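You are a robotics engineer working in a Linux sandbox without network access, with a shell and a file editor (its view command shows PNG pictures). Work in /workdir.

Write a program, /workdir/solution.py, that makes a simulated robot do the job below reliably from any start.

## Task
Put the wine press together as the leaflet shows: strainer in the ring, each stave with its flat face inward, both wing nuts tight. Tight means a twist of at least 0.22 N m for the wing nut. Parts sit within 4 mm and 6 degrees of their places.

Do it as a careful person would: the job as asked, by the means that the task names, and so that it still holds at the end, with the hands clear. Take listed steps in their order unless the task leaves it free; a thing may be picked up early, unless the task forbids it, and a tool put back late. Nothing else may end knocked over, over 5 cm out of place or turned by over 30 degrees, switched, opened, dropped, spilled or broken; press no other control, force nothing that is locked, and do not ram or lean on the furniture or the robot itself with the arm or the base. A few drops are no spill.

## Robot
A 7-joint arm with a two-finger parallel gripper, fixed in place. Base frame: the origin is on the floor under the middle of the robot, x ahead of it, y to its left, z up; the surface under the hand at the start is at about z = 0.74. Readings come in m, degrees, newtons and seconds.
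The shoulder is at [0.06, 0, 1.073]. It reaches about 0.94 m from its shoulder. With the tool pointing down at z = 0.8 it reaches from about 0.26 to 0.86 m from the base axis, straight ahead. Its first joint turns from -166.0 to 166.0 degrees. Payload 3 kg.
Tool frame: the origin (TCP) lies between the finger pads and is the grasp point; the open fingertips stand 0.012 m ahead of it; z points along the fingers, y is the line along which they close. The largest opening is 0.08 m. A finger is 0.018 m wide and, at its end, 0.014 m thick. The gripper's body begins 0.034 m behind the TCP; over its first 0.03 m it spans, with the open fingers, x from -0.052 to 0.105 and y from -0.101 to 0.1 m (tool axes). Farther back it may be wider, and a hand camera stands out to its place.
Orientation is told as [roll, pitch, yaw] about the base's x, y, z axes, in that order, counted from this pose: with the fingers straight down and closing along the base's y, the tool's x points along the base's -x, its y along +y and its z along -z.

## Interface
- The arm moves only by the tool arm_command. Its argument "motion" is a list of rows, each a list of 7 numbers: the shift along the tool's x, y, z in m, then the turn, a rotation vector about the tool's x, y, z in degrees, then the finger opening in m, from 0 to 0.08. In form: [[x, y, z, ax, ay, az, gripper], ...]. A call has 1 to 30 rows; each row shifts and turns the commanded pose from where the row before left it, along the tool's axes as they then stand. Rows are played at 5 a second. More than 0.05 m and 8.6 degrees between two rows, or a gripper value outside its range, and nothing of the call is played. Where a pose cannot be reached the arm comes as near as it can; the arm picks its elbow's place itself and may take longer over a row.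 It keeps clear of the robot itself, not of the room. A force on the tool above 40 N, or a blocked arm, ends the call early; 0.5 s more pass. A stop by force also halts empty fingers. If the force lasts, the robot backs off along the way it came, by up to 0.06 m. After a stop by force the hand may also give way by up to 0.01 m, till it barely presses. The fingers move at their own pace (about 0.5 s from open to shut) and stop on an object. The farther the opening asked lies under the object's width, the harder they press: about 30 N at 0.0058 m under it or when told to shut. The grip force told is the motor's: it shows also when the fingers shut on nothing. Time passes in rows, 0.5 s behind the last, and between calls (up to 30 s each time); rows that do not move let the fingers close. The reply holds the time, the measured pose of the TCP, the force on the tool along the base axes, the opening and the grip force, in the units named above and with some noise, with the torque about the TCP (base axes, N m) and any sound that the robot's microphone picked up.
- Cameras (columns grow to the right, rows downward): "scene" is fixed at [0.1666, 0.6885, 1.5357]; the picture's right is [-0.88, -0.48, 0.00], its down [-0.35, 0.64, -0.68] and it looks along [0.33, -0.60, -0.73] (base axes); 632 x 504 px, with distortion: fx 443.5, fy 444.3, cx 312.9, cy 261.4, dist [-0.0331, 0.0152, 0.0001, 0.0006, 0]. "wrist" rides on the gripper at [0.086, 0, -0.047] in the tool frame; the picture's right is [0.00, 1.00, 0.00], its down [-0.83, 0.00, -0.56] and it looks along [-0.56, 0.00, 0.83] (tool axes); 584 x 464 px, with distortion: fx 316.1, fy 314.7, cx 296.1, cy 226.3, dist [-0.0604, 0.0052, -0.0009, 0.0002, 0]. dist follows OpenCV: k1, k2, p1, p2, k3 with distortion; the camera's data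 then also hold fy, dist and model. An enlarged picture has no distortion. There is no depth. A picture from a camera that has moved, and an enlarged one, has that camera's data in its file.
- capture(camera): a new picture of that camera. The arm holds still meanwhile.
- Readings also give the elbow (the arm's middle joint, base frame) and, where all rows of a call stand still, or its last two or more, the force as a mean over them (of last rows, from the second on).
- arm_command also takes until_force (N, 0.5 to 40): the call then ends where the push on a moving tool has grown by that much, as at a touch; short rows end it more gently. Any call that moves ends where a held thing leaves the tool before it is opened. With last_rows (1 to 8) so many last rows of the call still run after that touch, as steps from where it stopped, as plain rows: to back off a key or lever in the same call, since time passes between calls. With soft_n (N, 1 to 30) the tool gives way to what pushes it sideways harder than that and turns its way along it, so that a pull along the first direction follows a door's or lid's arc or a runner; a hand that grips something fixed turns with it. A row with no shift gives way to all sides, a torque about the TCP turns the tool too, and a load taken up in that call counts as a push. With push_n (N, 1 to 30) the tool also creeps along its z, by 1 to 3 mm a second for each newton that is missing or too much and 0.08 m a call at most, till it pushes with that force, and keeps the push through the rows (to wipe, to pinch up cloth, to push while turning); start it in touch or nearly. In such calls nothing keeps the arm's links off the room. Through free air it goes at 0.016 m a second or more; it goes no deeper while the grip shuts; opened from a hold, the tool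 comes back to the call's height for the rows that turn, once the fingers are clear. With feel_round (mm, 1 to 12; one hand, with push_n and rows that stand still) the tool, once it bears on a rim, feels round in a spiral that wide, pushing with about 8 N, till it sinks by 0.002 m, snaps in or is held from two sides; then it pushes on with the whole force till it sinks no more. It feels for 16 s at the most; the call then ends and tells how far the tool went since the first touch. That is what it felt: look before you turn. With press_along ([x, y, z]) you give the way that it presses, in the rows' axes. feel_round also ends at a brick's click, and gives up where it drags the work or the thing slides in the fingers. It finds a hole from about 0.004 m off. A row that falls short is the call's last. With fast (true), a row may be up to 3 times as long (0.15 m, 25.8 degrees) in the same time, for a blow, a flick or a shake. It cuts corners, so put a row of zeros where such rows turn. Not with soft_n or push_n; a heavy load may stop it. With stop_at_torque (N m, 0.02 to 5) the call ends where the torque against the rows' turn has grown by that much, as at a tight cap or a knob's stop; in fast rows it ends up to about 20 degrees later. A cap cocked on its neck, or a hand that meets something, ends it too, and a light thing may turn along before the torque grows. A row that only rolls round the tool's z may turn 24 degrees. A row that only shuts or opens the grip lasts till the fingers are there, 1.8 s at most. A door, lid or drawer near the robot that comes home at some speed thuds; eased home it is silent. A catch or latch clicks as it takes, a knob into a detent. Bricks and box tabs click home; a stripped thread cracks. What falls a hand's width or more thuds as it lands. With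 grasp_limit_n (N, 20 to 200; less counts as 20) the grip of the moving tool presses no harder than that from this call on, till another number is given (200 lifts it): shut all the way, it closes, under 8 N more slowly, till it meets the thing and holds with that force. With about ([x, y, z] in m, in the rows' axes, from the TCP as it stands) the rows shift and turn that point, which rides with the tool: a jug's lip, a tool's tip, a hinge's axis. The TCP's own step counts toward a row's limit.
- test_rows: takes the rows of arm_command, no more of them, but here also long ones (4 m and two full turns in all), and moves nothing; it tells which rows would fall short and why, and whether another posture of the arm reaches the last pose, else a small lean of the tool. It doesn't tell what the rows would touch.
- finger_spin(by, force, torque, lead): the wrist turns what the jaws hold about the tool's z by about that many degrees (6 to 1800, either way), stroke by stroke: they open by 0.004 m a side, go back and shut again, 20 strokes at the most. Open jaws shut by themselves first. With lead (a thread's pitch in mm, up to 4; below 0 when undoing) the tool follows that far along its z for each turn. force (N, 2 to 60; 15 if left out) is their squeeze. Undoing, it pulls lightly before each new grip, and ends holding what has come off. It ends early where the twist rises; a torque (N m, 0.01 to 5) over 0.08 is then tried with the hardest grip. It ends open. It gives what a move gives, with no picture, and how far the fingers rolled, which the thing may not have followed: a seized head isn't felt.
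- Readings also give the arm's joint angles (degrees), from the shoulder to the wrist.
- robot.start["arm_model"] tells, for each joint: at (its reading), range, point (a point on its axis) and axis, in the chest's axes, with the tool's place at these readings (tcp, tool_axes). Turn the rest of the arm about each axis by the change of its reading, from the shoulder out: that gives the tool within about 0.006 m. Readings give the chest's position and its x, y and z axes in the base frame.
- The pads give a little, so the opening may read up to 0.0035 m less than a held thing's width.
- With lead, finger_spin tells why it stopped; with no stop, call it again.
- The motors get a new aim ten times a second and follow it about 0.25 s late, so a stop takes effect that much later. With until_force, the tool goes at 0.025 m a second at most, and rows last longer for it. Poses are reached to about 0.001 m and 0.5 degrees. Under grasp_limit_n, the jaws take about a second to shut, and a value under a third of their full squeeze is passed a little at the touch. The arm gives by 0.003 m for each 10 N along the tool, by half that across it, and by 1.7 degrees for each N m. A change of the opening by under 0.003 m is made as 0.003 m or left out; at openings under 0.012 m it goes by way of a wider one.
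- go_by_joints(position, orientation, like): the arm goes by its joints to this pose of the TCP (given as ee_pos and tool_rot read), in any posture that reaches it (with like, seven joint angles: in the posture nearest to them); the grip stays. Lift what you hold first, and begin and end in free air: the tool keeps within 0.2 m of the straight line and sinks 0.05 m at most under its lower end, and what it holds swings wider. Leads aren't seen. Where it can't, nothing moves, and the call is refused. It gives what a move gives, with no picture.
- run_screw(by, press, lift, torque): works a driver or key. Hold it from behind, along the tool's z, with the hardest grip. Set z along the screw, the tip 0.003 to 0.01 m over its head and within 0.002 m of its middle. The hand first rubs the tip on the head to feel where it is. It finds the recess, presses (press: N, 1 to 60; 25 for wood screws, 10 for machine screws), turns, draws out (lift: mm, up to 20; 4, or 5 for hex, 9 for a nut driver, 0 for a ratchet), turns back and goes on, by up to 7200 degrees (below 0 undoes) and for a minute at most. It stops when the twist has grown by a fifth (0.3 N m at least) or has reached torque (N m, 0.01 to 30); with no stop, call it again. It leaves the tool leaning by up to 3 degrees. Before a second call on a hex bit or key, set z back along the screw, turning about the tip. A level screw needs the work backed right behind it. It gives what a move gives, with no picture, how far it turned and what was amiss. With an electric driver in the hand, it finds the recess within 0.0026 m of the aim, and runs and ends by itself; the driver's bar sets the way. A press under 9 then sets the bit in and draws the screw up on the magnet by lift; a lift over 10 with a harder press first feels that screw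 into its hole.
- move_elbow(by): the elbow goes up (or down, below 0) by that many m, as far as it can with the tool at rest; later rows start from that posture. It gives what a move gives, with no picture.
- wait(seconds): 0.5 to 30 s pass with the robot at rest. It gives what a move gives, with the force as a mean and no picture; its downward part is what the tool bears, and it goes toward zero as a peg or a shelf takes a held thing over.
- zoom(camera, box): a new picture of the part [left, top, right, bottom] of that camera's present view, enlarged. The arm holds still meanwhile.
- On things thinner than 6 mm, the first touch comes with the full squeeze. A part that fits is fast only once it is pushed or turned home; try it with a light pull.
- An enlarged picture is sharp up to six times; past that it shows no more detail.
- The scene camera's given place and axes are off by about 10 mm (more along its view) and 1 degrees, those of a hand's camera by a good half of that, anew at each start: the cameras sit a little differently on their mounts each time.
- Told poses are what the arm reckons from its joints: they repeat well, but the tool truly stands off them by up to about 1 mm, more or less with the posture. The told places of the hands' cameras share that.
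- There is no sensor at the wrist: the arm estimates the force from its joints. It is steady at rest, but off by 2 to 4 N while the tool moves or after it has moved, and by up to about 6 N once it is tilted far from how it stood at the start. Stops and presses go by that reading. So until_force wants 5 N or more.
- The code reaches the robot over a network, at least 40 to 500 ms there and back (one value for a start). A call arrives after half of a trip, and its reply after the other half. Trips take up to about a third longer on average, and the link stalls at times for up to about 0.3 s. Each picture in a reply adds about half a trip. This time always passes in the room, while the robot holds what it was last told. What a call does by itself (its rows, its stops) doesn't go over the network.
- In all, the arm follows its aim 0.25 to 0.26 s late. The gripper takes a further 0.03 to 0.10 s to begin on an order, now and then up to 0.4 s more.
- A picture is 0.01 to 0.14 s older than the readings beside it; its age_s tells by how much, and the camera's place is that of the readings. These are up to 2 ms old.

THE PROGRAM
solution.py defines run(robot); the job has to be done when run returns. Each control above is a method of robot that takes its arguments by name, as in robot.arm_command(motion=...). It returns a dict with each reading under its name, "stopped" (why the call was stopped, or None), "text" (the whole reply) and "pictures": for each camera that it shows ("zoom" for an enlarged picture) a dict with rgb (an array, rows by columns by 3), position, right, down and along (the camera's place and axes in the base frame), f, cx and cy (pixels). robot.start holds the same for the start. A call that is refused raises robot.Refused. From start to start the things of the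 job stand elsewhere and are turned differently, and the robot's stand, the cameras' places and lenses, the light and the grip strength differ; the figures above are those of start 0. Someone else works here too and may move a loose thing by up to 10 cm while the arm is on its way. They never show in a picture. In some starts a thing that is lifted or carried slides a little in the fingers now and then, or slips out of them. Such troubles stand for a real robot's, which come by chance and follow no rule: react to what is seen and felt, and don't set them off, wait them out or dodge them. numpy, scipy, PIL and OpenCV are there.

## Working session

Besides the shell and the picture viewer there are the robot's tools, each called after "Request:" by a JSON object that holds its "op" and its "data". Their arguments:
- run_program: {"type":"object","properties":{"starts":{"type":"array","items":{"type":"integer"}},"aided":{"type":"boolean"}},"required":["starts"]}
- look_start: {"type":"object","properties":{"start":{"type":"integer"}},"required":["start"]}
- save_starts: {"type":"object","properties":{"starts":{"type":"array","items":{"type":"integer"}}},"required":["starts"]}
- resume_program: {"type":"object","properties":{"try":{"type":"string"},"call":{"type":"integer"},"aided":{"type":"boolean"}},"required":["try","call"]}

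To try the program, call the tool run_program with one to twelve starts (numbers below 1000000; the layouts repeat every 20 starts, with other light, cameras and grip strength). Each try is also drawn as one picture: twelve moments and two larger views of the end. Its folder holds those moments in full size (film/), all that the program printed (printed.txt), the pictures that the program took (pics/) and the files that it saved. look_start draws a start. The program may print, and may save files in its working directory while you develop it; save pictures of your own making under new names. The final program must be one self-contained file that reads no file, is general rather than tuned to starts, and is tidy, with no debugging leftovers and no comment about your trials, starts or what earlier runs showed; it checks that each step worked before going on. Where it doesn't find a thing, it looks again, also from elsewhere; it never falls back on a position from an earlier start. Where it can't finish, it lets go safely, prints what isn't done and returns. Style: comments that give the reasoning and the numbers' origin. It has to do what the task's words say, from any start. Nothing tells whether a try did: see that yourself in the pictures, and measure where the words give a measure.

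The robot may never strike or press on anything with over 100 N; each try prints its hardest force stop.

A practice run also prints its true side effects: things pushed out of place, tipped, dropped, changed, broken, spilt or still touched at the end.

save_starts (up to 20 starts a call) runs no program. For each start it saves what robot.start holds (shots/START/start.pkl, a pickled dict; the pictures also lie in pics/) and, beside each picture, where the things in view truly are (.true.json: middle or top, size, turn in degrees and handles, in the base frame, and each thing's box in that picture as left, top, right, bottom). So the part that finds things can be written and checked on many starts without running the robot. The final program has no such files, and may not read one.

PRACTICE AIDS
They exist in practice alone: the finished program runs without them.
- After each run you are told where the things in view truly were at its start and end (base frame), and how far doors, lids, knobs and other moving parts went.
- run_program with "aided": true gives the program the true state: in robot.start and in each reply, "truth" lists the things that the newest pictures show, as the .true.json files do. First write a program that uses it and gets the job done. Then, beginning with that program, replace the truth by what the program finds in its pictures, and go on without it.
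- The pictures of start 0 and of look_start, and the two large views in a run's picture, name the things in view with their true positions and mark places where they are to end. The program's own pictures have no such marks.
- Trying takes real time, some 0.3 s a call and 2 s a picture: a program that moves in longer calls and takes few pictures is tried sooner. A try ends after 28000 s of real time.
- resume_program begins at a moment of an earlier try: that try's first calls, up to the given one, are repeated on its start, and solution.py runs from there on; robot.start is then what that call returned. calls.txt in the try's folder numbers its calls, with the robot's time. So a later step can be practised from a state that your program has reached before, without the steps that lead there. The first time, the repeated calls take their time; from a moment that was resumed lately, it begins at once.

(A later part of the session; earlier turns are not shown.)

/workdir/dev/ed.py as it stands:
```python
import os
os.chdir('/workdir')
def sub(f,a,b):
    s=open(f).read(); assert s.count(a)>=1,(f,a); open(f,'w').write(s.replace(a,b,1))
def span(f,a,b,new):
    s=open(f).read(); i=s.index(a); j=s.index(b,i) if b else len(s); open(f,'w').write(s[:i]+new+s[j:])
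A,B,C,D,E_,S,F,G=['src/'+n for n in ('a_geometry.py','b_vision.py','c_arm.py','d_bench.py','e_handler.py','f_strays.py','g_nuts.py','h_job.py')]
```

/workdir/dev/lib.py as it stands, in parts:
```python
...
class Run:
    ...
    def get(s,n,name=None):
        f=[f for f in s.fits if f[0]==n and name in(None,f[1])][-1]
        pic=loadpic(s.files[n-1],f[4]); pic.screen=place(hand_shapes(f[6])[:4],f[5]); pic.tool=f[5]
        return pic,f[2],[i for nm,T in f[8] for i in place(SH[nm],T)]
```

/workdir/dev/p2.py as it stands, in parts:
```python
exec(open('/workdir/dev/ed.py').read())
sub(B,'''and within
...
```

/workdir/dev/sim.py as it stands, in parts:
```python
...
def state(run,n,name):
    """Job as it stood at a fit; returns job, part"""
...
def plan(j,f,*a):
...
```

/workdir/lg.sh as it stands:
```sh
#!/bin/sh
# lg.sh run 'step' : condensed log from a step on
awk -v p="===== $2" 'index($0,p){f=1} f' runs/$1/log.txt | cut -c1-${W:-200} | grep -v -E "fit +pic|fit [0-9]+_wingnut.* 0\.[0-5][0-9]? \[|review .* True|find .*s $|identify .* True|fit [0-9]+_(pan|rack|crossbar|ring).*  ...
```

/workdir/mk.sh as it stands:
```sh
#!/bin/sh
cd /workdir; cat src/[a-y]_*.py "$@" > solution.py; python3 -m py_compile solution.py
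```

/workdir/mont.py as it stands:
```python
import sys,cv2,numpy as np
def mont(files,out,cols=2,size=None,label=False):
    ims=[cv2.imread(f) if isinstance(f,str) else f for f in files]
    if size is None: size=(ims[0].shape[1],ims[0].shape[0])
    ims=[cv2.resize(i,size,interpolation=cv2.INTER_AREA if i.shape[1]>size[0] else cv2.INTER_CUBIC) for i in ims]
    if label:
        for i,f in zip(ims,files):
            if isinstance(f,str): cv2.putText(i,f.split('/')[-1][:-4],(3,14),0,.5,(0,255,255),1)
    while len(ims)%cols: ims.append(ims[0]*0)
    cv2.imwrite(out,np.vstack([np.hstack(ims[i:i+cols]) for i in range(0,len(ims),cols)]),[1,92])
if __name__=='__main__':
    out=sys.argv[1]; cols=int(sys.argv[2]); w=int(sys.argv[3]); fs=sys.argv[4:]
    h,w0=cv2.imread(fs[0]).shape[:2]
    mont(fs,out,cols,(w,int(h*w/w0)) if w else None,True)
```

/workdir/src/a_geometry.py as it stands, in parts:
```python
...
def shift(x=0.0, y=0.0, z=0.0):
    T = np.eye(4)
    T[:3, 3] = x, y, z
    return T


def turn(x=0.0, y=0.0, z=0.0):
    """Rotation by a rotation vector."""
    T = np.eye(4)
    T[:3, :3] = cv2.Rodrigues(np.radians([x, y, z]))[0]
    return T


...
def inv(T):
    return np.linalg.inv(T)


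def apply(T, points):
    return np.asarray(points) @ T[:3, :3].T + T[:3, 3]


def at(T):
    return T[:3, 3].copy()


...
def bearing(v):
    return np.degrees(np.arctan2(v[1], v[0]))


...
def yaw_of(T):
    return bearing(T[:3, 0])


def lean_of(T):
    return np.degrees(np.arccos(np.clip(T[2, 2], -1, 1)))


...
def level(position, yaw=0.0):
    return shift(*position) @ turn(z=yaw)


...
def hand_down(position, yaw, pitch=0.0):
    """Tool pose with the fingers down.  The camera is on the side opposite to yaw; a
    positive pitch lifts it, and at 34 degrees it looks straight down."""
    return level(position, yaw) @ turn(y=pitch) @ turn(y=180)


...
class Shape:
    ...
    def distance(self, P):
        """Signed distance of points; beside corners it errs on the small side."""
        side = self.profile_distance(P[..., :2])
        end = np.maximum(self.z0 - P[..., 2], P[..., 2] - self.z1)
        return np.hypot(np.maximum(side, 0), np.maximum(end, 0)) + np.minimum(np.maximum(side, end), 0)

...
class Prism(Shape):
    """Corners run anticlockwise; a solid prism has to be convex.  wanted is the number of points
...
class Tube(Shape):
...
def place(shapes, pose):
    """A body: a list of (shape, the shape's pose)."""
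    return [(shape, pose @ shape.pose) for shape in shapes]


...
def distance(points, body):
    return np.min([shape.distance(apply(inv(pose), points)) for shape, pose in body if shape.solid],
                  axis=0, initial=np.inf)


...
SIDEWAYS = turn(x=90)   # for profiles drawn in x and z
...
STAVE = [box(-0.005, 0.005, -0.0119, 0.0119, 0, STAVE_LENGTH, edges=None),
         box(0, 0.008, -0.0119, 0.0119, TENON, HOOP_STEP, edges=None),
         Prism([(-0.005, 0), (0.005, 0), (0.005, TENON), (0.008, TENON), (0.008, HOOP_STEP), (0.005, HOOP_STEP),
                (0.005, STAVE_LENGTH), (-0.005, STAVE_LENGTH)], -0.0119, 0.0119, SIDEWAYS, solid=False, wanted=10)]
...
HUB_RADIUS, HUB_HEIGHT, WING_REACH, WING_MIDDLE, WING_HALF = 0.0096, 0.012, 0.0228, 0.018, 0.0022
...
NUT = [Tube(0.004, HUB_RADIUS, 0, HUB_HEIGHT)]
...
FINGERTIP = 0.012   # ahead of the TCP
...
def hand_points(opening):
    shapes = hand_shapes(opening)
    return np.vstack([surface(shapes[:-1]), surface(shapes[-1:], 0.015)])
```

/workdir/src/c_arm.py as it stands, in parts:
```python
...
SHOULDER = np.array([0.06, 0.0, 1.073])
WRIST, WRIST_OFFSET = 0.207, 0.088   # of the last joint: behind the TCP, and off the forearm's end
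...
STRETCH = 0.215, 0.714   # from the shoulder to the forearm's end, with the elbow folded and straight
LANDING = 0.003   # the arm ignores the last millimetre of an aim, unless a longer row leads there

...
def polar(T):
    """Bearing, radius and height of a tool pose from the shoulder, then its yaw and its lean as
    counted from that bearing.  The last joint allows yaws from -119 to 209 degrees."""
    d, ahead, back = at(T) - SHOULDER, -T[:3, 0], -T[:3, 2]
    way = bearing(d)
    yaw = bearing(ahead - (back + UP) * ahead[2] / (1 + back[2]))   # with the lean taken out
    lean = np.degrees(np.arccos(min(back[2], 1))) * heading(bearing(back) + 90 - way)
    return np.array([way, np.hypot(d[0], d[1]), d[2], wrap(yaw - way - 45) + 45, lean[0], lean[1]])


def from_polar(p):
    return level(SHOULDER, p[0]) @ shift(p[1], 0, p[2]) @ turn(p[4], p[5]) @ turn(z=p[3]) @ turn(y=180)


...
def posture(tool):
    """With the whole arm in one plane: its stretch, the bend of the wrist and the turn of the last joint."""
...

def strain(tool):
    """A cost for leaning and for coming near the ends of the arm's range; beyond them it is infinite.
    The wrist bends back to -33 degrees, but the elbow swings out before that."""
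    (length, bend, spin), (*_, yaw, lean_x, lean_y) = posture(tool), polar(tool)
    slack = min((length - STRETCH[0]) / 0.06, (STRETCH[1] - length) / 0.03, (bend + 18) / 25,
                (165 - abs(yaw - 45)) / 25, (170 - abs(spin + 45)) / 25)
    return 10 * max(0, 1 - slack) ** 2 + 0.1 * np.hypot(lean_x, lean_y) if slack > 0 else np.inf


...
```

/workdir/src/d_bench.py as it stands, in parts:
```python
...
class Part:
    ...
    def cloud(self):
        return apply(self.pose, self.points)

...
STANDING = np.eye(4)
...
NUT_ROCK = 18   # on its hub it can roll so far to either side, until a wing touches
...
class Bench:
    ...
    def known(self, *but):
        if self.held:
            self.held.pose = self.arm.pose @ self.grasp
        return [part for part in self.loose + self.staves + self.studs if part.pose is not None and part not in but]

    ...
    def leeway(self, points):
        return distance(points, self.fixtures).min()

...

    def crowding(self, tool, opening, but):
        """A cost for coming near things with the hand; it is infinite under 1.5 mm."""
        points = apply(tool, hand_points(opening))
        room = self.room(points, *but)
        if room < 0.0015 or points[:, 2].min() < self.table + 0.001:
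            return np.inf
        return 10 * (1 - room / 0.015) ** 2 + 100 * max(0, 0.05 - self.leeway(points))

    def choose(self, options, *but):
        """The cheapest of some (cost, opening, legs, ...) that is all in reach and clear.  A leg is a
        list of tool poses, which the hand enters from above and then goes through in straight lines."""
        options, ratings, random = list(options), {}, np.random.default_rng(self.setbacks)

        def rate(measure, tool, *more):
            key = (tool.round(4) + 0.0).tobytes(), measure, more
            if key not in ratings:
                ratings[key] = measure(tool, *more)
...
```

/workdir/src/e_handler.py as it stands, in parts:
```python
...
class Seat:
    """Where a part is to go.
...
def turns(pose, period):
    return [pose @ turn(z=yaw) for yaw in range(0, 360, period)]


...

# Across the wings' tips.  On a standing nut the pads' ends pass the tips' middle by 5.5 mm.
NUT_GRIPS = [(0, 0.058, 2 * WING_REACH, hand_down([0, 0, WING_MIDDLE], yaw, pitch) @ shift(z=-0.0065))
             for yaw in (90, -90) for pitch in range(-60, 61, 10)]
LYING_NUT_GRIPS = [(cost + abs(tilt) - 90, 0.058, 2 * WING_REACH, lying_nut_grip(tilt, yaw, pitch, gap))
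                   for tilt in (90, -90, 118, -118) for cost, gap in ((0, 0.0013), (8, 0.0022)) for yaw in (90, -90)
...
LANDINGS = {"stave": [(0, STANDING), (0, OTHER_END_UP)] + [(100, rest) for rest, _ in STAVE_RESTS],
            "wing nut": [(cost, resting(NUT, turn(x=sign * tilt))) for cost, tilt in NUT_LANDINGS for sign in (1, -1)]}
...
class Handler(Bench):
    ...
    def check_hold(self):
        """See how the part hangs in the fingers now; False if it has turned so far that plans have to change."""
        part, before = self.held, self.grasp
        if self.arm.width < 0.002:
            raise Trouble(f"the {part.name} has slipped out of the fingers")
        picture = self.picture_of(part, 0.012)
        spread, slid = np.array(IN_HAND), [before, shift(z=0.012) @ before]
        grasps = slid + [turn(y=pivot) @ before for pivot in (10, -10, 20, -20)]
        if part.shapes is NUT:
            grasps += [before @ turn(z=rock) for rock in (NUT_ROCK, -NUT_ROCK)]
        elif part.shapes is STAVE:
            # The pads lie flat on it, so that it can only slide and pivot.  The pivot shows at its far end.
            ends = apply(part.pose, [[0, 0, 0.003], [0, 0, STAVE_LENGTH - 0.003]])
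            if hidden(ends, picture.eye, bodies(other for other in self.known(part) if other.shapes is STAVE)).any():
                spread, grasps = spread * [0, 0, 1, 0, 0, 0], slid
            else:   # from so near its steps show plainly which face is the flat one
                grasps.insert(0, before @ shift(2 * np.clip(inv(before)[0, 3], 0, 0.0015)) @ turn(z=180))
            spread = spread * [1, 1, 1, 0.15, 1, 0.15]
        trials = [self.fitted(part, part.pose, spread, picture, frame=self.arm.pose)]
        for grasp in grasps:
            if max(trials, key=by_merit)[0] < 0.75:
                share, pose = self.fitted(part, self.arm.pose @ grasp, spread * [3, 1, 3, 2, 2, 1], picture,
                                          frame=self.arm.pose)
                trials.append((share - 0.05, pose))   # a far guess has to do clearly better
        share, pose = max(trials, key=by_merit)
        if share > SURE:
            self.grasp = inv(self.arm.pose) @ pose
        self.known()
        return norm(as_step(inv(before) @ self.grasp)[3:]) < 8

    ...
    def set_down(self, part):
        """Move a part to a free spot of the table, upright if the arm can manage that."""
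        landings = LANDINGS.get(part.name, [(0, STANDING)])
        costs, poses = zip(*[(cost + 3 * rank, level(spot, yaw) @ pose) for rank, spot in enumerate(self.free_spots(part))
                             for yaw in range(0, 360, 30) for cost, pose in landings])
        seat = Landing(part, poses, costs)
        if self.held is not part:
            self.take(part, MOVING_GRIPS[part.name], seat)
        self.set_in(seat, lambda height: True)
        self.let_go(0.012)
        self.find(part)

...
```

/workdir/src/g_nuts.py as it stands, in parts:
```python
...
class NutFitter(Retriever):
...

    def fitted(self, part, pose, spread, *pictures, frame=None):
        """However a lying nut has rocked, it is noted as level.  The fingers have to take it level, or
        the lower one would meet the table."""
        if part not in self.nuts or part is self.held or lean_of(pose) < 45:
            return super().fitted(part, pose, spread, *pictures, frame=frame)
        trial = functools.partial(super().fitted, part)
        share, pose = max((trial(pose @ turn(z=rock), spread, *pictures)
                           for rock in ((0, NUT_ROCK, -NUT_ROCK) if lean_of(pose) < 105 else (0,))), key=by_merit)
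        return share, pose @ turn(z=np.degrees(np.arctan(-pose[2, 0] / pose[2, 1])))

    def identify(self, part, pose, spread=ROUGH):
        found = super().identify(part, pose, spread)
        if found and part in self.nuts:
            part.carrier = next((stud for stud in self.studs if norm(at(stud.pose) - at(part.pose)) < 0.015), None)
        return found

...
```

```bash
cd /workdir && mkdir -p bak/ctx6 && cp src/*.py bak/ctx6/ && cat > /tmp/e1.py <<'EOF'
exec(open('/workdir/dev/ed.py').read())
span(E_,"# Across the wings' tips.  On a standing","LYING_NUT_GRIPS = ",'''# Across the wings' tips.  On a standing nut the pads' ends pass the tips' middle by 5.5 mm, or by
# less where the hand has to stay clear of the crossbar's handle.
NUT_GRIPS = [(cost, 0.058, 2 * WING_REACH, hand_down([0, 0, WING_MIDDLE], yaw, pitch) @ shift(z=past - FINGERTIP))
             for cost, past in ((0, 0.0055), (6, 0.003), (15, 0.001), (25, 0.0))
             for yaw in (90, -90) for pitch in range(-60, 61, 10)]
''')
sub(E_,'''        if part.shapes is NUT:
            grasps += [before @ turn(z=rock) for rock in (NUT_ROCK, -NUT_ROCK)]
        elif part.shapes is STAVE:''','''        if part.shapes is STAVE:''')
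span(F,"    def fitted(","    def identify(",'''    def fitted(self, part, pose, spread, *pictures, frame=None):
        """However a lying or held nut has rocked about its axis, it is noted as level.  The fingers have
        to take it and leave it level, or the lower one would meet the table."""
        trial, held = functools.partial(super().fitted, part, frame=frame), part is self.held
        if part not in self.nuts or not held and lean_of(pose) < 45:
            return trial(pose, spread, *pictures)
        rocks = (0, NUT_ROCK, -NUT_ROCK) if held or lean_of(pose) < 105 else (0,)
        share, found = max((trial(pose @ turn(z=rock), spread, *pictures) for rock in rocks), key=by_merit)
        rock = yaw_of(inv(pose) @ found) if held else np.degrees(np.arctan(found[2, 0] / found[2, 1]))
        return share, found @ turn(z=-rock)

''')
sub(E_,'''        landings = LANDINGS.get(part.name, [(0, STANDING)])
''','''        landings = LANDINGS.get(part.name, [(0, STANDING)])
        if self.held is part:   # if it hangs too badly for any of them, it is let go just over the table
            landings = landings + [(cost + 300, shift(z=0.008) @ pose) for cost, pose in landings]
''')
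sub(C,"ahead[2] / (1 + back[2]))   # with the lean taken out","ahead[2] / max(1 + back[2], 1e-9))   # with the lean taken out")
sub(C,"np.arccos(min(back[2], 1))","np.arccos(np.clip(back[2], -1, 1))")
sub(C,'''def strain(tool):''','''def forearm(tool):
    """The forearm as a body, in that same posture."""
    outward = bearing((at(tool) - SHOULDER) @ tool[:3, :3])
    return place(FOREARM_SHAPES, tool @ turn(z=outward) @ shift(-WRIST_OFFSET, 0, -WRIST) @ turn(y=posture(tool)[1]))


def strain(tool):''')
sub(C,'''LANDING = 0.003 ''','''# With z along that axis and y along the wrist's hinge, round which the forearm reaches on its left.
FOREARM_SHAPES = [Tube(0, 0.058, -0.055, 0.135, pose=SIDEWAYS),
                  Prism([(0, -0.135), (0, -0.02), (-0.2, 0.06), (-0.3, 0.06), (-0.3, -0.06)], -0.055, 0.055,
                        pose=turn(y=-90))]
LANDING = 0.003 ''')
span(D,"    def crowding(","    def choose(",'''    def crowding(self, tool, opening, but):
        """A cost for coming near things with the hand or the forearm.  It is infinite under 1.5 mm for
        the hand, and under 5 mm for the forearm, whose place is less sure."""
        points = apply(tool, hand_points(opening))
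        room = self.room(points, *but)
        if room < 0.0015 or points[:, 2].min() < self.table + 0.001:
            return np.inf
        tall = [part.cloud()[::3] for part in (self.pan, self.crossbar, self.hoop) if part in self.known(self.held)]
        gap = min([0.04] + [distance(cloud, forearm(tool)).min() for cloud in tall])
        if gap < 0.005:
            return np.inf
        return 10 * (1 - room / 0.015) ** 2 + 20 * (1 - gap / 0.04) ** 2 + 100 * max(0, 0.05 - self.leeway(points))

''')
EOF
python3 /tmp/e1.py && ./mk.sh && cat dev/lib.py && W=220 ./lg.sh 030_start14 "wing nut 1 0" | head -80
```

```text
import glob,pickle,json,sys,os
sys.path.insert(0,'/workdir')
from mont import mont
for f in sorted(glob.glob('/workdir/src/[a-y]_*.py')): exec(compile(open(f).read(),f,'exec'))
np.set_printoptions(precision=4,suppress=True,linewidth=200)
def rgb(pic): return np.clip(np.exp(pic.log)-16,0,255).astype(np.uint8)[:,:,::-1].copy()
def draw(pic,body,others=(),im=None,col=None):
    im=rgb(pic) if im is None else im; e=Edges(pic,body,others)
    if len(e.points)==0: return im
    limit=max(1.0,0.00035/pic.pixel_size(e.points[0]));o,f=e.nearest(2.5*limit)
    for u,ok in zip(e.pixels,f&(abs(o)<limit)): cv2.circle(im,tuple((u*16).astype(int)),18,col or ((0,255,0) if ok else (255,0,255)),-1,cv2.LINE_AA,4)
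    return im
def loadpic(path,corr=None):
    d=json.load(open(path[:-4]+'.json'));d['rgb']=cv2.imread(path)[:,:,::-1]; return Picture(d,corr)
SH={'pan':PAN,'ring':RING,'strainer':STRAINER,'rack':RACK,'hoop':HOOP,'crossbar':CROSSBAR,'wing nut':NUT,'stave':STAVE,'stud':STUD}
class Run:
    def __init__(s,name):
        s.dir=glob.glob(f'/workdir/runs/{name}*')[0]; s.fits=pickle.load(open(s.dir+'/fits.pkl','rb'))
        s.files=[f for f in sorted(glob.glob(s.dir+'/pics/*.png'),key=lambda f:int(f.split('/')[-1].split('_')[0])) if '/000_' not in f and 'scene' not in f]
    def get(s,n,name=None):
        f=[f for f in s.fits if f[0]==n and name in(None,f[1])][-1]
        pic=loadpic(s.files[n-1],f[4]); pic.screen=place(hand_shapes(f[6])[:4],f[5]); pic.tool=f[5]
        return pic,f[2],[i for nm,T in f[8] for i in place(SH[nm],T)]
 849.7 ===== wing nut 1 0
 849.7   choose 0.3s cost 0 open 0.027 [[0.71, 86.5, -33.94, 2.08]]
 854.5   fit 269_wingnut pic 191  0.98 [-0.6 -0.  -0. ][-0.2 -1.2  1.1] [[0.7521 0.0799 0.75  ] yaw 168.9 lean 89.8]
 854.5   fit 270_wingnut pic 191  0.97 [-0.7  0.  -0. ][ -0.5  -1.1 -12.7] [[0.752  0.0799 0.75  ] yaw 168.9 lean 89.7]
 854.5   fit 271_wingnut pic 191  0.96 [-0.6 -0.   0. ][ 0.  -1.2 15.4] [[0.7521 0.0799 0.7501] yaw 168.9 lean 89.8]
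 854.5   choose 5.9s cost 10 open 0.058 [[0.7, -108.9, -11.16, 3.82], [0.51, 83.67, -49.7, 5.51]]
 871.9   UNTWIST [ 0.1  0.  -0.1][ 0.1 -0.1  0.1] [39.4, -0.9, -30.2, 115.0, -0.6, 66.0, 110.6] | p [0.6032 0.0869 1.1014] pol [-110.   -0.    0.] F [0.4, 2.5, -1.2] T [-0.33, 0.11, 0.14] w 0.058 
 875.7   fit 281_wingnut pic 193  0.76 [ 0.4 -0.  -0.1][-0.1 -0.1  1.1] [[0.7525 0.0799 0.75  ] yaw 168.9 lean 89.7]
 875.7   fit 282_wingnut pic 193  0.79 [ 0.3 -0.1  0.2][  0.8  -0.7 -15. ] [[0.7524 0.0798 0.7502] yaw 168.4 lean 90.7]
 875.7   fit 283_wingnut pic 193  0.81 [ 0.5 -0.2  0.2][ 1.1  0.6 17.5] [[0.7526 0.0797 0.7502] yaw 169.4 lean 90.9]
 882.0   fit 284_wingnut pic 194  0.7 [-0.3 -0.  -0.3][-1.4 -0.9  0.2] [[0.7523 0.0797 0.7499] yaw 168.5 lean 89.6]
 882.0   fit 285_wingnut pic 194  0.75 [-0.4 -0.8 -0.7][ -0.2  -0.4 -17.7] [[0.7522 0.0789 0.7495] yaw 169.0 lean 90.8]
 882.0   fit 286_wingnut pic 194  0.65 [-0.1 -0.1 -0.4][-1.4 -0.3 17.9] [[0.7526 0.0795 0.7498] yaw 169.3 lean 89.5]
 886.2   feel False left [ 0.2 -0.1  0.2] | p [0.7552 0.0949 0.7544] pol [-109.  -12.    4.] F [1.8, 1.8, -1.0] T [-0.24, 0.27, 0.02] w 0.058 
 888.8   grip 0.0 29.8 | p [0.7551 0.0949 0.7544] pol [-109.  -12.    4.] F [1.7, 1.7, -1.0] T [-0.23, 0.27, 0.01] w 0.0452 
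 890.0 take wing nut 29s 
 890.0   choose 0.5s cost 10 open 0.051 [[0.51, -95.66, 49.74, -4.97]]
 895.3   fit 287_wingnut pic 195 HELD 0.65 [ 0.1 -0.4 -1.1][-1.1 -0.2  0.2] [[0.567  0.0463 1.0254] yaw -179.9 lean 26.9]
 895.3   fit 288_wingnut pic 195 HELD 0.66 [ 0.1 -0.4 -1.1][-1.1 -0.2  0.1] [[0.567  0.0463 1.0254] yaw -179.9 lean 26.9]
 895.3   fit 289_wingnut pic 195 HELD 0.65 [ 0.1 -9.5  6.5][-1.2 -0.1  0.2] [[0.567  0.0464 1.0253] yaw -179.8 lean 26.8]
 895.3   fit 290_wingnut pic 195 HELD 0.65 [ 0.1 -3.3 -0.9][ 8.7 -0.1  0.2] [[0.567  0.0464 1.0253] yaw -179.8 lean 26.7]
 895.3   fit 291_wingnut pic 195 HELD 0.65 [ 0.1  2.5 -1.9][-11.   -0.1   0.1] [[0.567  0.0463 1.0254] yaw -179.9 lean 27.0]
 895.3 bring  9s 
 902.8   feel False left [-0.3 -0.4  0.6] | p [0.5674 0.0517 0.7691] pol [-96.  49.  -5.] F [0.7, -0.6, -0.1] T [-0.02, 0.1, 0.19] w 0.0452 
 903.8   fit 298_wingnut pic 197 HELD 0.63 [-0.3  0.3 -0.2][ 0.4 -0.3 -0.5] [[0.5671 0.0481 0.7514] yaw 179.5 lean 28.4]
 903.8   fit 299_wingnut pic 197 HELD 0.63 [-0.4  0.2 -0.3][ 0.5 -0.3 -0.6] [[0.5671 0.0481 0.7513] yaw 179.4 lean 28.4]
 903.8   fit 302_wingnut pic 197 HELD 0.65 [-0.3  3.3 -1. ][-9.6 -0.2 -0.3] [[0.5671 0.0481 0.7516] yaw 179.7 lean 28.4]
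 906.9   feel False left [-0.   0.1 -0.1] | p [0.5674 0.0508 0.761 ] pol [-95.  49.  -5.] F [1.8, 0.9, 2.4] T [-0.07, 0.07, 0.12] w 0.0452 
 907.9 set_in  21s 
 910.0   grip 0.057 0.0 | p [0.5672 0.0507 0.7607] pol [-95.  49.  -5.] F [1.0, 0.8, 0.7] T [-0.08, 0.09, 0.12] w 0.0572 
 911.6 let_go  2s 
 911.6   choose 0.1s cost 0 open 0.057 [[0.51, -85.11, 33.88, 2.9]]
 915.6   fit 308_wingnut pic 198  0.78 [-0.1 -0.1 -0. ][0.  0.  1.3] [[0.5671 0.0459 0.7404] yaw 1.3 lean 0.0]
 915.6 set_down wing nut 56s 
 915.6   choose 1.9s cost 0 open 0.058 [[0.51, -94.17, -19.95, 1.45], [0.55, 66.28, 18.31, -8.05]]
 921.1   fit 317_wingnut pic 200  0.65 [-0.1  0.2 -0. ][0.  0.  0.7] [[0.567  0.0461 0.7404] yaw 2.0 lean 0.0]
 927.1   fit 318_wingnut pic 201  0.86 [ 0.  -0.7 -0. ][0.  0.  0.2] [[0.5671 0.0454 0.7404] yaw 2.2 lean 0.0]
 931.2   feel False left [ 0.6 -0.2 -0.4] | p [0.5664 0.0479 0.7649] pol [-93. -20.   1.] F [1.5, 1.6, -1.0] T [-0.21, 0.36, 0.0] w 0.0572 
 933.8   grip 0.0 29.9 | p [0.5665 0.048  0.7649] pol [-93. -20.   1.] F [1.5, 1.5, -1.0] T [-0.21, 0.32, 0.02] w 0.0452 
 935.2 take wing nut 15s 
 935.2   choose 0.5s cost 0 open 0.051 [[0.55, 36.33, 11.69, -16.23]]
 948.9   UNTWIST [-0.3  0.5 -0.3][ 0.1 -0.1 -0. ] [54.1, -0.9, -17.7, 115.5, -0.2, 65.3, -86.3] | p [0.5028 0.3264 1.0988] pol [86.  0. -0.] F [0.6, 1.6, -1.0] T [-0.3, 0.19, 0.16] w 0.0452 
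 952.2   fit 319_wingnut pic 202 HELD 0.88 [-0.3  1.  -0.1][-0.  -0.  -0.4] [[0.503  0.3301 1.0219] yaw -147.7 lean 0.3]
 952.2   fit 322_stud pic 205  0.77 [ 0.  -0.2  0. ][-0. -0. -0.] [[0.5036 0.3296 0.9363] yaw -57.3 lean 0.0]
 952.2 bring  20s 
 956.9   fit 323_wingnut pic 206 HELD 0.86 [-0.1 -0.1 -0.3][-0.   0.1 -0.8] [[0.5036 0.3296 0.9435] yaw -148.1 lean 0.3]
 956.9   fit 325_stud pic 208  0.76 [0.1 0.1 0. ][-0.  0. -0.] [[0.5032 0.3298 0.9361] yaw -57.5 lean 0.0]
 961.0   feel False left [ 0.2 -0.1 -2.4] | p [0.505  0.3269 0.9584] pol [87. 20. -1.] F [0.4, 0.8, 4.1] T [-0.25, 0.38, 0.23] w 0.0452 
 967.6   STOP 6 {'until_force': 5} | p [0.5032 0.3267 0.9582] pol [ 38.  12. -16.] F [2.7, 2.0, -0.3] T [-0.15, 0.37, 0.11] w 0.0452 stopped in row 6: the force on the tool changed by
 969.4 thread_takes  26s True
 969.4 set_in  64s 
 971.9   grip 0.057 0.0 | p [0.5032 0.3267 0.9582] pol [ 38.  12. -16.] F [3.0, 1.7, 0.1] T [-0.18, 0.39, 0.13] w 0.0572 
 973.4 let_go  4s 
 973.4   choose 0.2s cost 0 open 0.080 [[0.56, 29.39, -7.36, 13.07]]
 976.8   fit 327_wingnut pic 210  0.76 [ 0.3 -0.1 -0.2][0. 0. 1.] [[0.504  0.3295 0.9331] yaw 163.9 lean 0.0]
 976.8   fit 328_wingnut pic 210  0.76 [0.5 0.2 2.3][0. 0. 1.] [[0.5041 0.3298 0.9322] yaw 163.8 lean 0.0]
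 976.8   fit 329_wingnut pic 210  0.76 [ 0.3 -0.  -0.3][ 0.   0.  31.1] [[0.504  0.3296 0.933 ] yaw 163.9 lean 0.0]
 976.8   fit 330_wingnut pic 210  0.73 [0.6 0.5 1.2][ 0.   0.  30.9] [[0.5042 0.3301 0.9311] yaw 163.7 lean 0.0]
 976.8   fit 335_wingnut pic 210  0.6 [ 0.4  0.3 -1.4][ 0.   0.  -9.6] [[0.504  0.3299 0.9319] yaw 93.3 lean 0.0]
 976.8 see_nut wing nut 5s 0.00566992446699599
 976.8   choose 3.4s cost 3 open 0.080 [[0.58, 79.61, 5.31, 5.97]]
 987.3   feel False left [0.  0.2 0.2] | p [0.5323 0.331  0.9532] pol [79.  6.  7.] F [1.9, 0.3, -1.5] T [-0.05, 0.32, 0.15] w 0.08 
1012.7 crank wing nut 83s (True, np.float64(163.80392148540483))
1012.7   choose 0.2s cost 0 open 0.080 [[0.55, 88.72, -15.0, 0.34]]
1017.2   fit 340_wingnut pic 212  0.79 [-0.3 -0.7 -3.4][ 0.   0.  -1.4] [[0.5037 0.3291 0.9289] yaw 162.4 lean 0.0]
1017.2   fit 341_wingnut pic 212  0.77 [-0.5 -0.4 -1.5][ 0.   0.  -1.3] [[0.5036 0.3294 0.928 ] yaw 162.5 lean 0.0]
1017.2   fit 344_wingnut pic 212  0.6 [-0.  -0.9 -2.8][  0.    0.  -13.4] [[0.504  0.329  0.9295] yaw -179.6 lean 0.0]
1017.2   fit 351_wingnut pic 212  0.61 [-0.5 -0.4 -1.5][ 0.   0.  18.9] [[0.5036 0.3294 0.9279] yaw -87.3 lean 0.0]
1017.2 see_nut wing nut 6s 0.0022943158870456504
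1017.2   choose 3.1s cost 3 open 0.080 [[0.6, 80.67, 1.42, 1.54]]
1027.1   feel False left [ 0.2 -0.4  0.2] | p [0.5315 0.3309 0.9498] pol [79.  6.  7.] F [1.9, 1.0, -1.4] T [-0.15, 0.45, 0.06] w 0.08 
1039.6   STOP 54 {'until_force': 9} | p [0.5355 0.3278 0.9482] pol [80.  6.  6.] F [1.0, 0.1, -1.9] T [-0.01, 0.11, 0.13] w 0.08 stopped in row 7: the force on the tool changed by
1040.7 crank wing nut 46s (False, np.float64(-157.6209473334))
1040.7   choose 0.2s cost 0 open 0.080 [[0.55, 88.71, -15.0, 0.34]]
1045.0   fit 353_wingnut pic 214  0.83 [ 0.1 -0.  -2. ][0.  0.  5.4] [[0.504  0.3295 0.9269] yaw -152.3 lean 0.0]
1045.0   fit 354_wingnut pic 214  0.84 [-0.   0.  -1.1][0.  0.  5.3] [[0.5039 0.3295 0.9266] yaw -152.3 lean 0.0]
1045.0   fit 355_wingnut pic 214  0.67 [ 0.1 -0.  -2. ][0.  0.  6.7] [[0.504  0.3295 0.9269] yaw 179.1 lean 0.0]
1045.0   fit 356_wingnut pic 214  0.62 [ 0.1 -0.  -1.2][ 0.   0.  -6.6] [[0.504  0.3295 0.9265] yaw 165.8 lean 0.0]
1045.0   fit 357_wingnut pic 214  0.85 [ 0.1 -0.1 -1.7][  0.    0.  -24.6] [[0.5041 0.3294 0.9271] yaw -152.2 lean 0.0]
1045.0   fit 358_wingnut pic 214  0.84 [-0.   0.  -1.1][  0.    0.  -24.7] [[0.5039 0.3295 0.9266] yaw -152.3 lean 0.0]
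```

```bash
cd /workdir && grep -n -B14 -A8 "no longer where" runs/030_start19/log.txt | cut -c1-220 | tail -40; grep -n -B12 -A8 "no longer where" runs/030_start10/log.txt | cut -c1-220 | tail -30; cat runs/030_start19/printed.txt runs/030_start10/printed.txt
```

```text
860-1453.5   fit 417_wingnut pic 241  0.21 [ 3. -0.  0.][-1.8  7.7  7. ] [[0.7458 0.2028 0.7503] yaw 133.3 lean 90.2]
861-1453.5 identify wing nut 7s True
862-1453.5 identify wing nut 7s True
863-1453.5 identify wing nut 7s True
864-1453.5 find wing nut 7s 
865-1453.5 find wing nut 7s 
866-1453.5   choose 4.5s cost 10 open 0.058 [[0.71, 90.42, -39.7, -0.29], [0.51, -78.3, -21.54, -4.46]]
867-1460.8 review  1s True
868-1460.8   fit 418_wingnut pic 243  0.85 [0.2 0.1 0.2][ 0.6  0.1 -2. ] [[0.7363 0.2056 0.7505] yaw -161.0 lean 90.3]
869-1460.8   fit 419_wingnut pic 243  0.81 [ 0.  -0.1  0.3][  1.3  -0.5 -13.1] [[0.7361 0.2054 0.7507] yaw -161.4 lean 91.0]
870-1460.8   fit 420_wingnut pic 243  0.83 [ 0.2 -0.   0.3][ 1.1  0.3 13. ] [[0.7363 0.2055 0.7506] yaw -161.0 lean 90.8]
871-1467.6   fit 421_wingnut pic 244  0.09 [ 0.8  2.7 -0. ][ -0.1 -12.8  -0.8] [[0.737  0.2083 0.7505] yaw -173.8 lean 90.1]
872-1467.6   fit 422_wingnut pic 244  0.04 [ 3.2 -0.6 -0.1][0.6 3.4 0.8] [[0.7395 0.205  0.7504] yaw -157.6 lean 89.7]
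873-1467.6   fit 423_wingnut pic 244  0.11 [-0.2  2.6 -0.1][  4.1 -15.4   3.9] [[0.7361 0.2082 0.7504] yaw -177.0 lean 90.0]
874:1467.6 !! take the wing nut is no longer where it was
875:1467.6 !! set_down the wing nut is no longer where it was
876-1471.0 recover  2s 
877-1471.0 ===== wing nut 2 1
878-1471.0   choose 0.2s cost 0 open 0.058 [[0.71, 86.5, -33.94, 2.08]]
879-1474.7   fit 424_wingnut pic 245  0.06 [5.7 1.8 0.1][ 0.3 -2.3 -0.2] [[0.742  0.2074 0.7505] yaw -163.3 lean 90.6]
880-1474.7   fit 425_wingnut pic 245  0.26 [ 5.  -1.5  0.4][ 8.8 24.2 -4.1] [[0.7413 0.2042 0.7509] yaw -135.8 lean 92.0]
881-1474.7   fit 426_wingnut pic 245  0.07 [5.7 2.1 0. ][ 1.  -3.   2.4] [[0.742  0.2078 0.7505] yaw -164.1 lean 90.4]
882-1474.7 identify wing nut 3s False
883-1474.7 identify wing nut 3s False
796-1264.2 find wing nut 5s 
797-1264.2 find wing nut 5s 
798-1264.2   choose 2.8s cost 5 open 0.058 [[0.53, 110.65, 20.4, 7.69], [0.51, -85.44, 52.83, 4.22]]
799-1274.4   fit 433_pan pic 218  0.73 [ 1.  -0.6  0.2][ 0.  -0.  -0.4] [[ 0.3644 -0.3528  0.7394] yaw -47.1 lean 0.0]
800-1274.4   fit 434_rack pic 218  0.77 [ 0.8 -1.3 -0. ][ 0.   0.  -0.3] [[ 0.2239 -0.6699  0.7399] yaw 139.9 lean 0.0]
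801-1274.4 review  1s True
802-1274.4   fit 435_wingnut pic 219  0.72 [ 0.5 -0.2  0.2][ 1.1 -0.2  1.2] [[ 0.118  -0.5184  0.7496] yaw -64.9 lean 90.9]
803-1274.4   fit 436_wingnut pic 219  0.72 [ 0.7 -0.5 -0.1][ -0.7  -1.5 -14.5] [[ 0.1181 -0.5187  0.7493] yaw -66.2 lean 89.4]
804-1274.4   fit 437_wingnut pic 219  0.69 [ 0.5 -0.   0.3][ 1.1  0.9 15.6] [[ 0.1179 -0.5182  0.7497] yaw -64.0 lean 91.1]
805-1281.8   fit 438_wingnut pic 220  0.1 [ 0.8  0.7 -0. ][ -0.5  -2.4 -11.4] [[ 0.119  -0.5179  0.7493] yaw -68.9 lean 88.7]
806-1281.8   fit 439_wingnut pic 220  0.16 [0.5 2.2 0.1][1.9 4.8 8.5] [[ 0.1187 -0.5164  0.7494] yaw -60.8 lean 89.4]
807-1281.8   fit 440_wingnut pic 220  0.12 [0.8 1.7 0. ][-0.5  1.3  3.7] [[ 0.1189 -0.517   0.7493] yaw -65.1 lean 89.3]
808:1281.8 !! take the wing nut is no longer where it was
809:1281.8 !! set_down the wing nut is no longer where it was
810-1285.2 recover  2s 
811-1285.2 ===== wing nut 2 1
812-1285.2   choose 0.2s cost 0 open 0.058 [[0.53, 85.36, -33.89, 2.75]]
813-1291.6   fit 441_wingnut pic 221  0.0 [-0.  0.  0.][ 0. -0. -0.] [[ 0.1181 -0.5187  0.7493] yaw -66.3 lean 89.4]
814-1291.6   fit 442_wingnut pic 221  0.0 [-0.  0.  0.][-0. -0. -0.] [[ 0.1181 -0.5187  0.7493] yaw -66.1 lean 89.4]
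815-1291.6   fit 443_wingnut pic 221  0.0 [-0.  0.  0.][ 0. -0. -0.] [[ 0.1181 -0.5187  0.7493] yaw -66.5 lean 89.4]
816-1291.6 identify wing nut 4s False
817-1291.6 identify wing nut 4s False
wing nut 2: the wing nut is no longer where it was
The wine press is assembled.
real 1942
wing nut 2: the wing nut is no longer where it was
The wine press is assembled.
real 1788
```

```bash
cd /workdir && cat > dev/t20.py <<'EOF'
from lib import *
import sys
fs=[]
for run,ns in (('030_start19',(241,243,244,245,246)),('030_start10',(217,219,220,221,222))):
    R=Run(run); fs+=[R.files[n-1] for n in ns]
print(' '.join(fs))
EOF
cd dev && F=$(python3 t20.py) && cd .. && echo $F && python3 mont.py v/a.jpg 5 400 $F; sed -n 884,900p runs/030_start19/log.txt | cut -c1-200;  sed -n 818,835p runs/030_start10/log.txt | cut -c1-200; ls runs/030_start19 | grep -v jpg
```

```text
/workdir/runs/030_start19/pics/1070_zoom.png /workdir/runs/030_start19/pics/1075_zoom.png /workdir/runs/030_start19/pics/1079_zoom.png /workdir/runs/030_start19/pics/1085_zoom.png /workdir/runs/030_start19/pics/1089_wrist.png /workdir/runs/030_start10/pics/933_zoom.png /workdir/runs/030_start10/pics/939_zoom.png /workdir/runs/030_start10/pics/943_zoom.png /workdir/runs/030_start10/pics/950_zoom.png /workdir/runs/030_start10/pics/954_wrist.png
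1474.7 identify wing nut 3s False
1474.7   choose 0.5s cost 8 open 0.058 [[0.64, -0.04, 0.01, 19.0]]
1480.7   choose 1.4s cost 0 open 0.058 [[0.73, 86.6, -33.94, 2.02]]
1489.3   fit 427_wingnut pic 247  0.74 [ 0.1 -1.8 -0.1][-0.5 -1.4 -0.2] [[0.7676 0.1653 0.7547] yaw -164.2 lean 117.5]
1489.3   fit 428_wingnut pic 247  0.74 [ 0.1 -1.8 -0.1][-0.5 -1.4 -0.2] [[0.7676 0.1653 0.7547] yaw -164.2 lean 117.5]
1489.3   fit 429_wingnut pic 247  0.37 [ 1.6  0.1 -0.1][-0.1  4.2  1.3] [[0.7696 0.1658 0.7503] yaw -158.8 lean 89.8]
1489.3   fit 430_wingnut pic 247  0.42 [-0.6 -1.5  0.4][ 1.  -3.9 -8.7] [[0.7674 0.1643 0.7507] yaw -166.9 lean 91.9]
1489.3   fit 431_wingnut pic 247  0.4 [ 0.7 -1.   0.3][1.1 1.8 9.9] [[0.7687 0.1647 0.7506] yaw -161.4 lean 91.5]
1489.3   fit 432_wingnut pic 247  0.18 [ 4.  -7.2  0. ][ 0.   0.  11.9] [[0.7611 0.1675 0.7407] yaw -178.0 lean 0.0]
1489.3   fit 433_wingnut pic 247  0.26 [4.7 0.5 0. ][  0.   0. -11.] [[0.782  0.1824 0.7407] yaw -129.3 lean 0.0]
1489.3   fit 434_wingnut pic 247  0.17 [-8.5 -2.4  0.1][ 0.2  0.2 -3.1] [[0.7771 0.1876 0.7549] yaw 10.5 lean 118.3]
1489.3   fit 435_wingnut pic 247  0.18 [-2.8  0.8  0.1][ 0.1 -3.9  2.1] [[0.785  0.1909 0.7504] yaw -5.8 lean 90.2]
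1489.3   fit 436_wingnut pic 247  0.22 [-4.3 -2.   0. ][-1.2 -5.  -4.2] [[0.7834 0.1881 0.7504] yaw -7.1 lean 90.2]
1489.3   fit 437_wingnut pic 247  0.16 [-6.8  0.2  0. ][-0.8  2.8  3.8] [[0.7809 0.1903 0.7503] yaw 1.1 lean 90.0]
1489.3   fit 438_wingnut pic 247  0.21 [7.9 2.2 0.1][ 0.5  0.1 -6.1] [[0.749  0.1796 0.7549] yaw 20.9 lean 118.5]
1489.3   fit 439_wingnut pic 247  0.18 [-5.2  0.1 -0.1][-0.4  1.4 -2.2] [[0.7305 0.1756 0.7502] yaw 37.2 lean 89.6]
1489.3   fit 440_wingnut pic 247  0.12 [-3.4  3.4 -0.2][-2.  -3.6 -0.4] [[0.7322 0.1789 0.7502] yaw 32.0 lean 89.2]
1291.6 identify wing nut 4s False
1291.6   choose 0.5s cost 0 open 0.058 [[0.57, -0.07, 0.04, 34.0]]
1297.5   choose 1.6s cost 0 open 0.058 [[0.59, 27.9, -15.91, 30.05]]
1304.2   fit 444_wingnut pic 223  0.83 [ 1.  -0.1 -0. ][0.  0.  3.4] [[ 0.0674 -0.5554  0.7399] yaw -70.1 lean 0.0]
1304.2   fit 445_wingnut pic 223  0.83 [-0.5 -0.1 -0. ][0.  0.  2.5] [[ 0.0674 -0.5554  0.7399] yaw 109.9 lean 0.0]
1304.2   fit 446_wingnut pic 223  0.25 [-1.5  0.2 -0.5][-2.4  5.6  3.3] [[ 0.0622 -0.5532  0.7535] yaw 75.1 lean 115.3]
1304.2   fit 447_wingnut pic 223  0.3 [-4.8 -0.8  0.1][  0.6 -14.2  -1.4] [[ 0.0576 -0.571   0.7496] yaw 111.1 lean 90.4]
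1304.2   fit 448_wingnut pic 223  0.26 [-1.2  1.2 -0. ][-1.5 -4.7 -0.2] [[ 0.0612 -0.5689  0.7495] yaw 120.4 lean 90.0]
1304.2   fit 449_wingnut pic 223  0.25 [-4.9 -0.3  0.1][  4.9 -13.8  -0.9] [[ 0.0575 -0.5705  0.7496] yaw 110.8 lean 90.3]
1304.2   fit 450_wingnut pic 223  0.18 [-4.9  1.6  0.1][ 0.8 11.5 -2.6] [[ 0.056  -0.5359  0.7541] yaw -26.4 lean 118.4]
1304.2   fit 451_wingnut pic 223  0.22 [-0.7  0.9  0. ][0.1 8.8 0.8] [[ 0.0634 -0.5318  0.7495] yaw 62.5 lean 90.0]
1304.2   fit 452_wingnut pic 223  0.17 [-0.7  0.5  0.1][ 2.5  7.8 -5.9] [[ 0.0634 -0.5321  0.7496] yaw 61.8 lean 90.4]
1304.2   fit 453_wingnut pic 223  0.17 [-0.1  0.1 -0. ][-1.7  4.4 -0.4] [[ 0.064  -0.5326  0.7494] yaw 58.4 lean 89.8]
1304.2   fit 454_wingnut pic 223  0.24 [-4.7 -0.7  0.2][ 0.6  6.1 -2.1] [[ 0.0522 -0.5366  0.7497] yaw -13.7 lean 90.7]
1304.2   fit 455_wingnut pic 223  0.2 [-5.1 -1.1  0.3][ 3.6  8.7 -6.6] [[ 0.0518 -0.537   0.7498] yaw -10.7 lean 91.2]
1304.2   fit 456_wingnut pic 223  0.19 [-2.8 -7.6 -0.2][-2.1  4.2  6.5] [[ 0.0541 -0.5435  0.7493] yaw -15.4 lean 89.0]
1304.2 identify wing nut 5s True
1304.2 identify wing nut 5s True
calls.txt
film
film.png
fits.pkl
log.txt
pics
printed.txt
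solution.py
```

View /workdir/v/a.jpg

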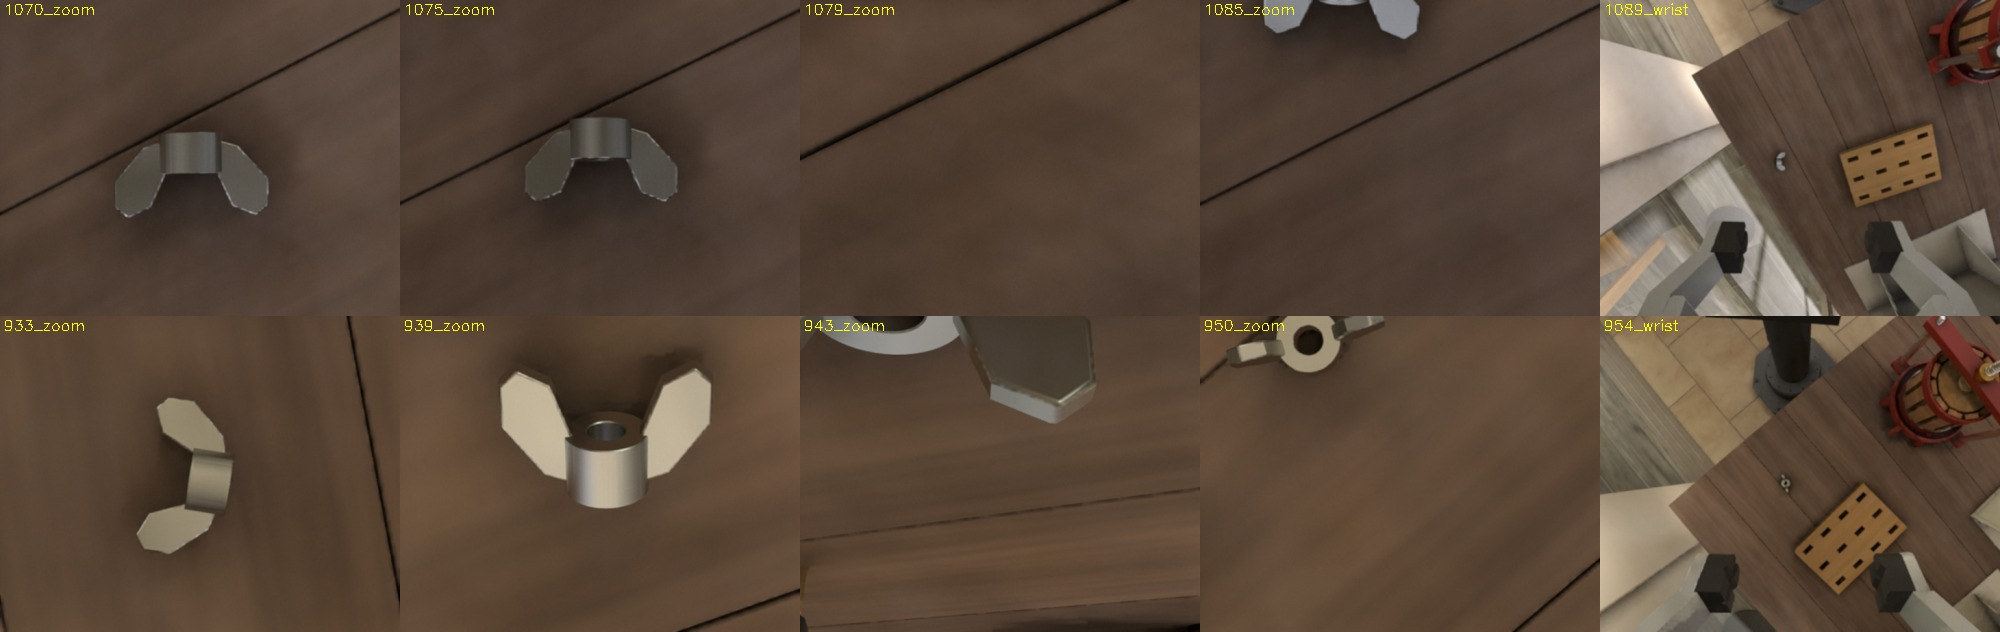

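```bash
cd /workdir && grep -n "blocked\|STOP\|!!" runs/030_start14/log.txt | cut -c1-220 | head -20; cd dev; cat > t21.py <<'EOF'
from sim import *
R=Run('030_start14')
n=[f[0] for f in R.fits if f[1]=='wing nut' and f[2][1,3]>.55 and f[3]>.6][0]
j,p=state('030_start14',n,'wing nut')
print(n,at(p.pose))
def gap(t): return min(distance(q.cloud(),forearm(t)).min() for q in (j.pan,j.crossbar,j.hoop))
for pos,lx,ly in (((.490,.599,.761),0,0),((.518,.556,.825),0,0),((.485,.595,.755),4,12)):
    a=polar(hand_down(pos,0)); a[4:]=lx,ly; t=from_polar(a)
    print(pos,round(gap(t),4),[at(T).round(3) for _,T in forearm(t)][:1], forearm(t)[1][1][:3,:3].round(2).tolist())
plan(j,j.set_down,p)
j,p=state('030_start15',187,'wing nut')
R=Run('030_start15'); p.pose=max([f for f in R.fits if f[0]==187],key=lambda f:f[3])[2]
for s in j.studs: s.carrier=j.pan
stud=j.studs[0]
seat = Seat(stud, turns(shift(z=-0.003), 15), 0.003, twist=50)
print(at(p.pose),lean_of(p.pose))
plan(j,j.take,p,NUT_GRIPS,seat)
EOF
python3 t21.py
```

```text
662: 967.6   STOP 6 {'until_force': 5} | p [0.5032 0.3267 0.9582] pol [ 38.  12. -16.] F [2.7, 2.0, -0.3] T [-0.15, 0.37, 0.11] w 0.0452 stopped in row 6: the force on the tool changed by
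702:1039.6   STOP 54 {'until_force': 9} | p [0.5355 0.3278 0.9482] pol [80.  6.  6.] F [1.0, 0.1, -1.9] T [-0.01, 0.11, 0.13] w 0.08 stopped in row 7: the force on the tool changed by
753:1101.7   STOP 4 {} | p [0.5184 0.5564 0.8252] pol [163.  -0.   0.] F [1.9, 0.6, -1.1] T [-0.1, 0.28, 0.12] w 0.0576 stopped in row 2: the arm was blocked; the command
754:1101.7 !! take the arm did not get to its aim (stopped in row 2: the arm was blocked; the commanded pose is now the measured one)
755:1101.7 !! set_down the arm did not get to its aim (stopped in row 2: the arm was blocked; the commanded pose is now the measured one)
806:1161.2   feel True left [-4.3 -2.9 -8.1] | p [0.4901 0.5988 0.7612] pol [-19.  -1.  -1.] F [1.6, 1.9, 0.3] T [-0.16, 0.23, 0.12] w 0.0576 stopped in row 3: the arm was blocked (forearm on 
807:1161.2 !! take the hand met something on its way to the wing nut
808:1161.2 !! set_down the hand met something on its way to the wing nut
843:1200.1   feel True left [-2.5 -4.5 -8.3] | p [0.488  0.6002 0.7617] pol [-19.  -0.  -2.] F [0.9, 0.4, -2.3] T [-0.13, 0.15, 0.11] w 0.0576 stopped in row 4: the arm was blocked (forearm on 
844:1200.1 !! take the hand met something on its way to the wing nut
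845:1200.1 !! set_down the hand met something on its way to the wing nut
892:1248.2 !! choose no pose of the hand is both in reach and clear
893:1248.2 !! bring no pose of the hand is both in reach and clear
894:1248.2 !! set_in no pose of the hand is both in reach and clear
895:1248.2 !! set_down no pose of the hand is both in reach and clear
897:1251.6 !! choose no pose of the hand is both in reach and clear
898:1251.6 !! bring no pose of the hand is both in reach and clear
899:1251.6 !! set_in no pose of the hand is both in reach and clear
900:1251.6 !! set_down no pose of the hand is both in reach and clear
903:1253.8 !! choose no pose of the hand is both in reach and clear
215 [0.5346 0.5273 0.7501]
(0.49, 0.599, 0.761) -0.0088 [array([0.439, 0.528, 0.968])] [[0.43, 0.81, -0.4], [0.59, -0.58, -0.55], [-0.68, 0.0, -0.73]]
(0.518, 0.556, 0.825) -0.0094 [array([0.462, 0.488, 1.032])] [[0.48, 0.77, -0.42], [0.58, -0.64, -0.51], [-0.66, 0.0, -0.75]]
(0.485, 0.595, 0.755) -0.0206 [array([0.471, 0.552, 0.975])] [[0.47, 0.8, -0.38], [0.68, -0.6, -0.41], [-0.55, -0.06, -0.83]]
  stuck 18144 13.6
[0.3187 0.4151 0.7406] 0.0
  options 2496 2.2 s cost 15 open 0.058 [[0.49, 3.08, 0.0, -0.0], [0.79, 134.39, 0.0, 0.0]]
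```

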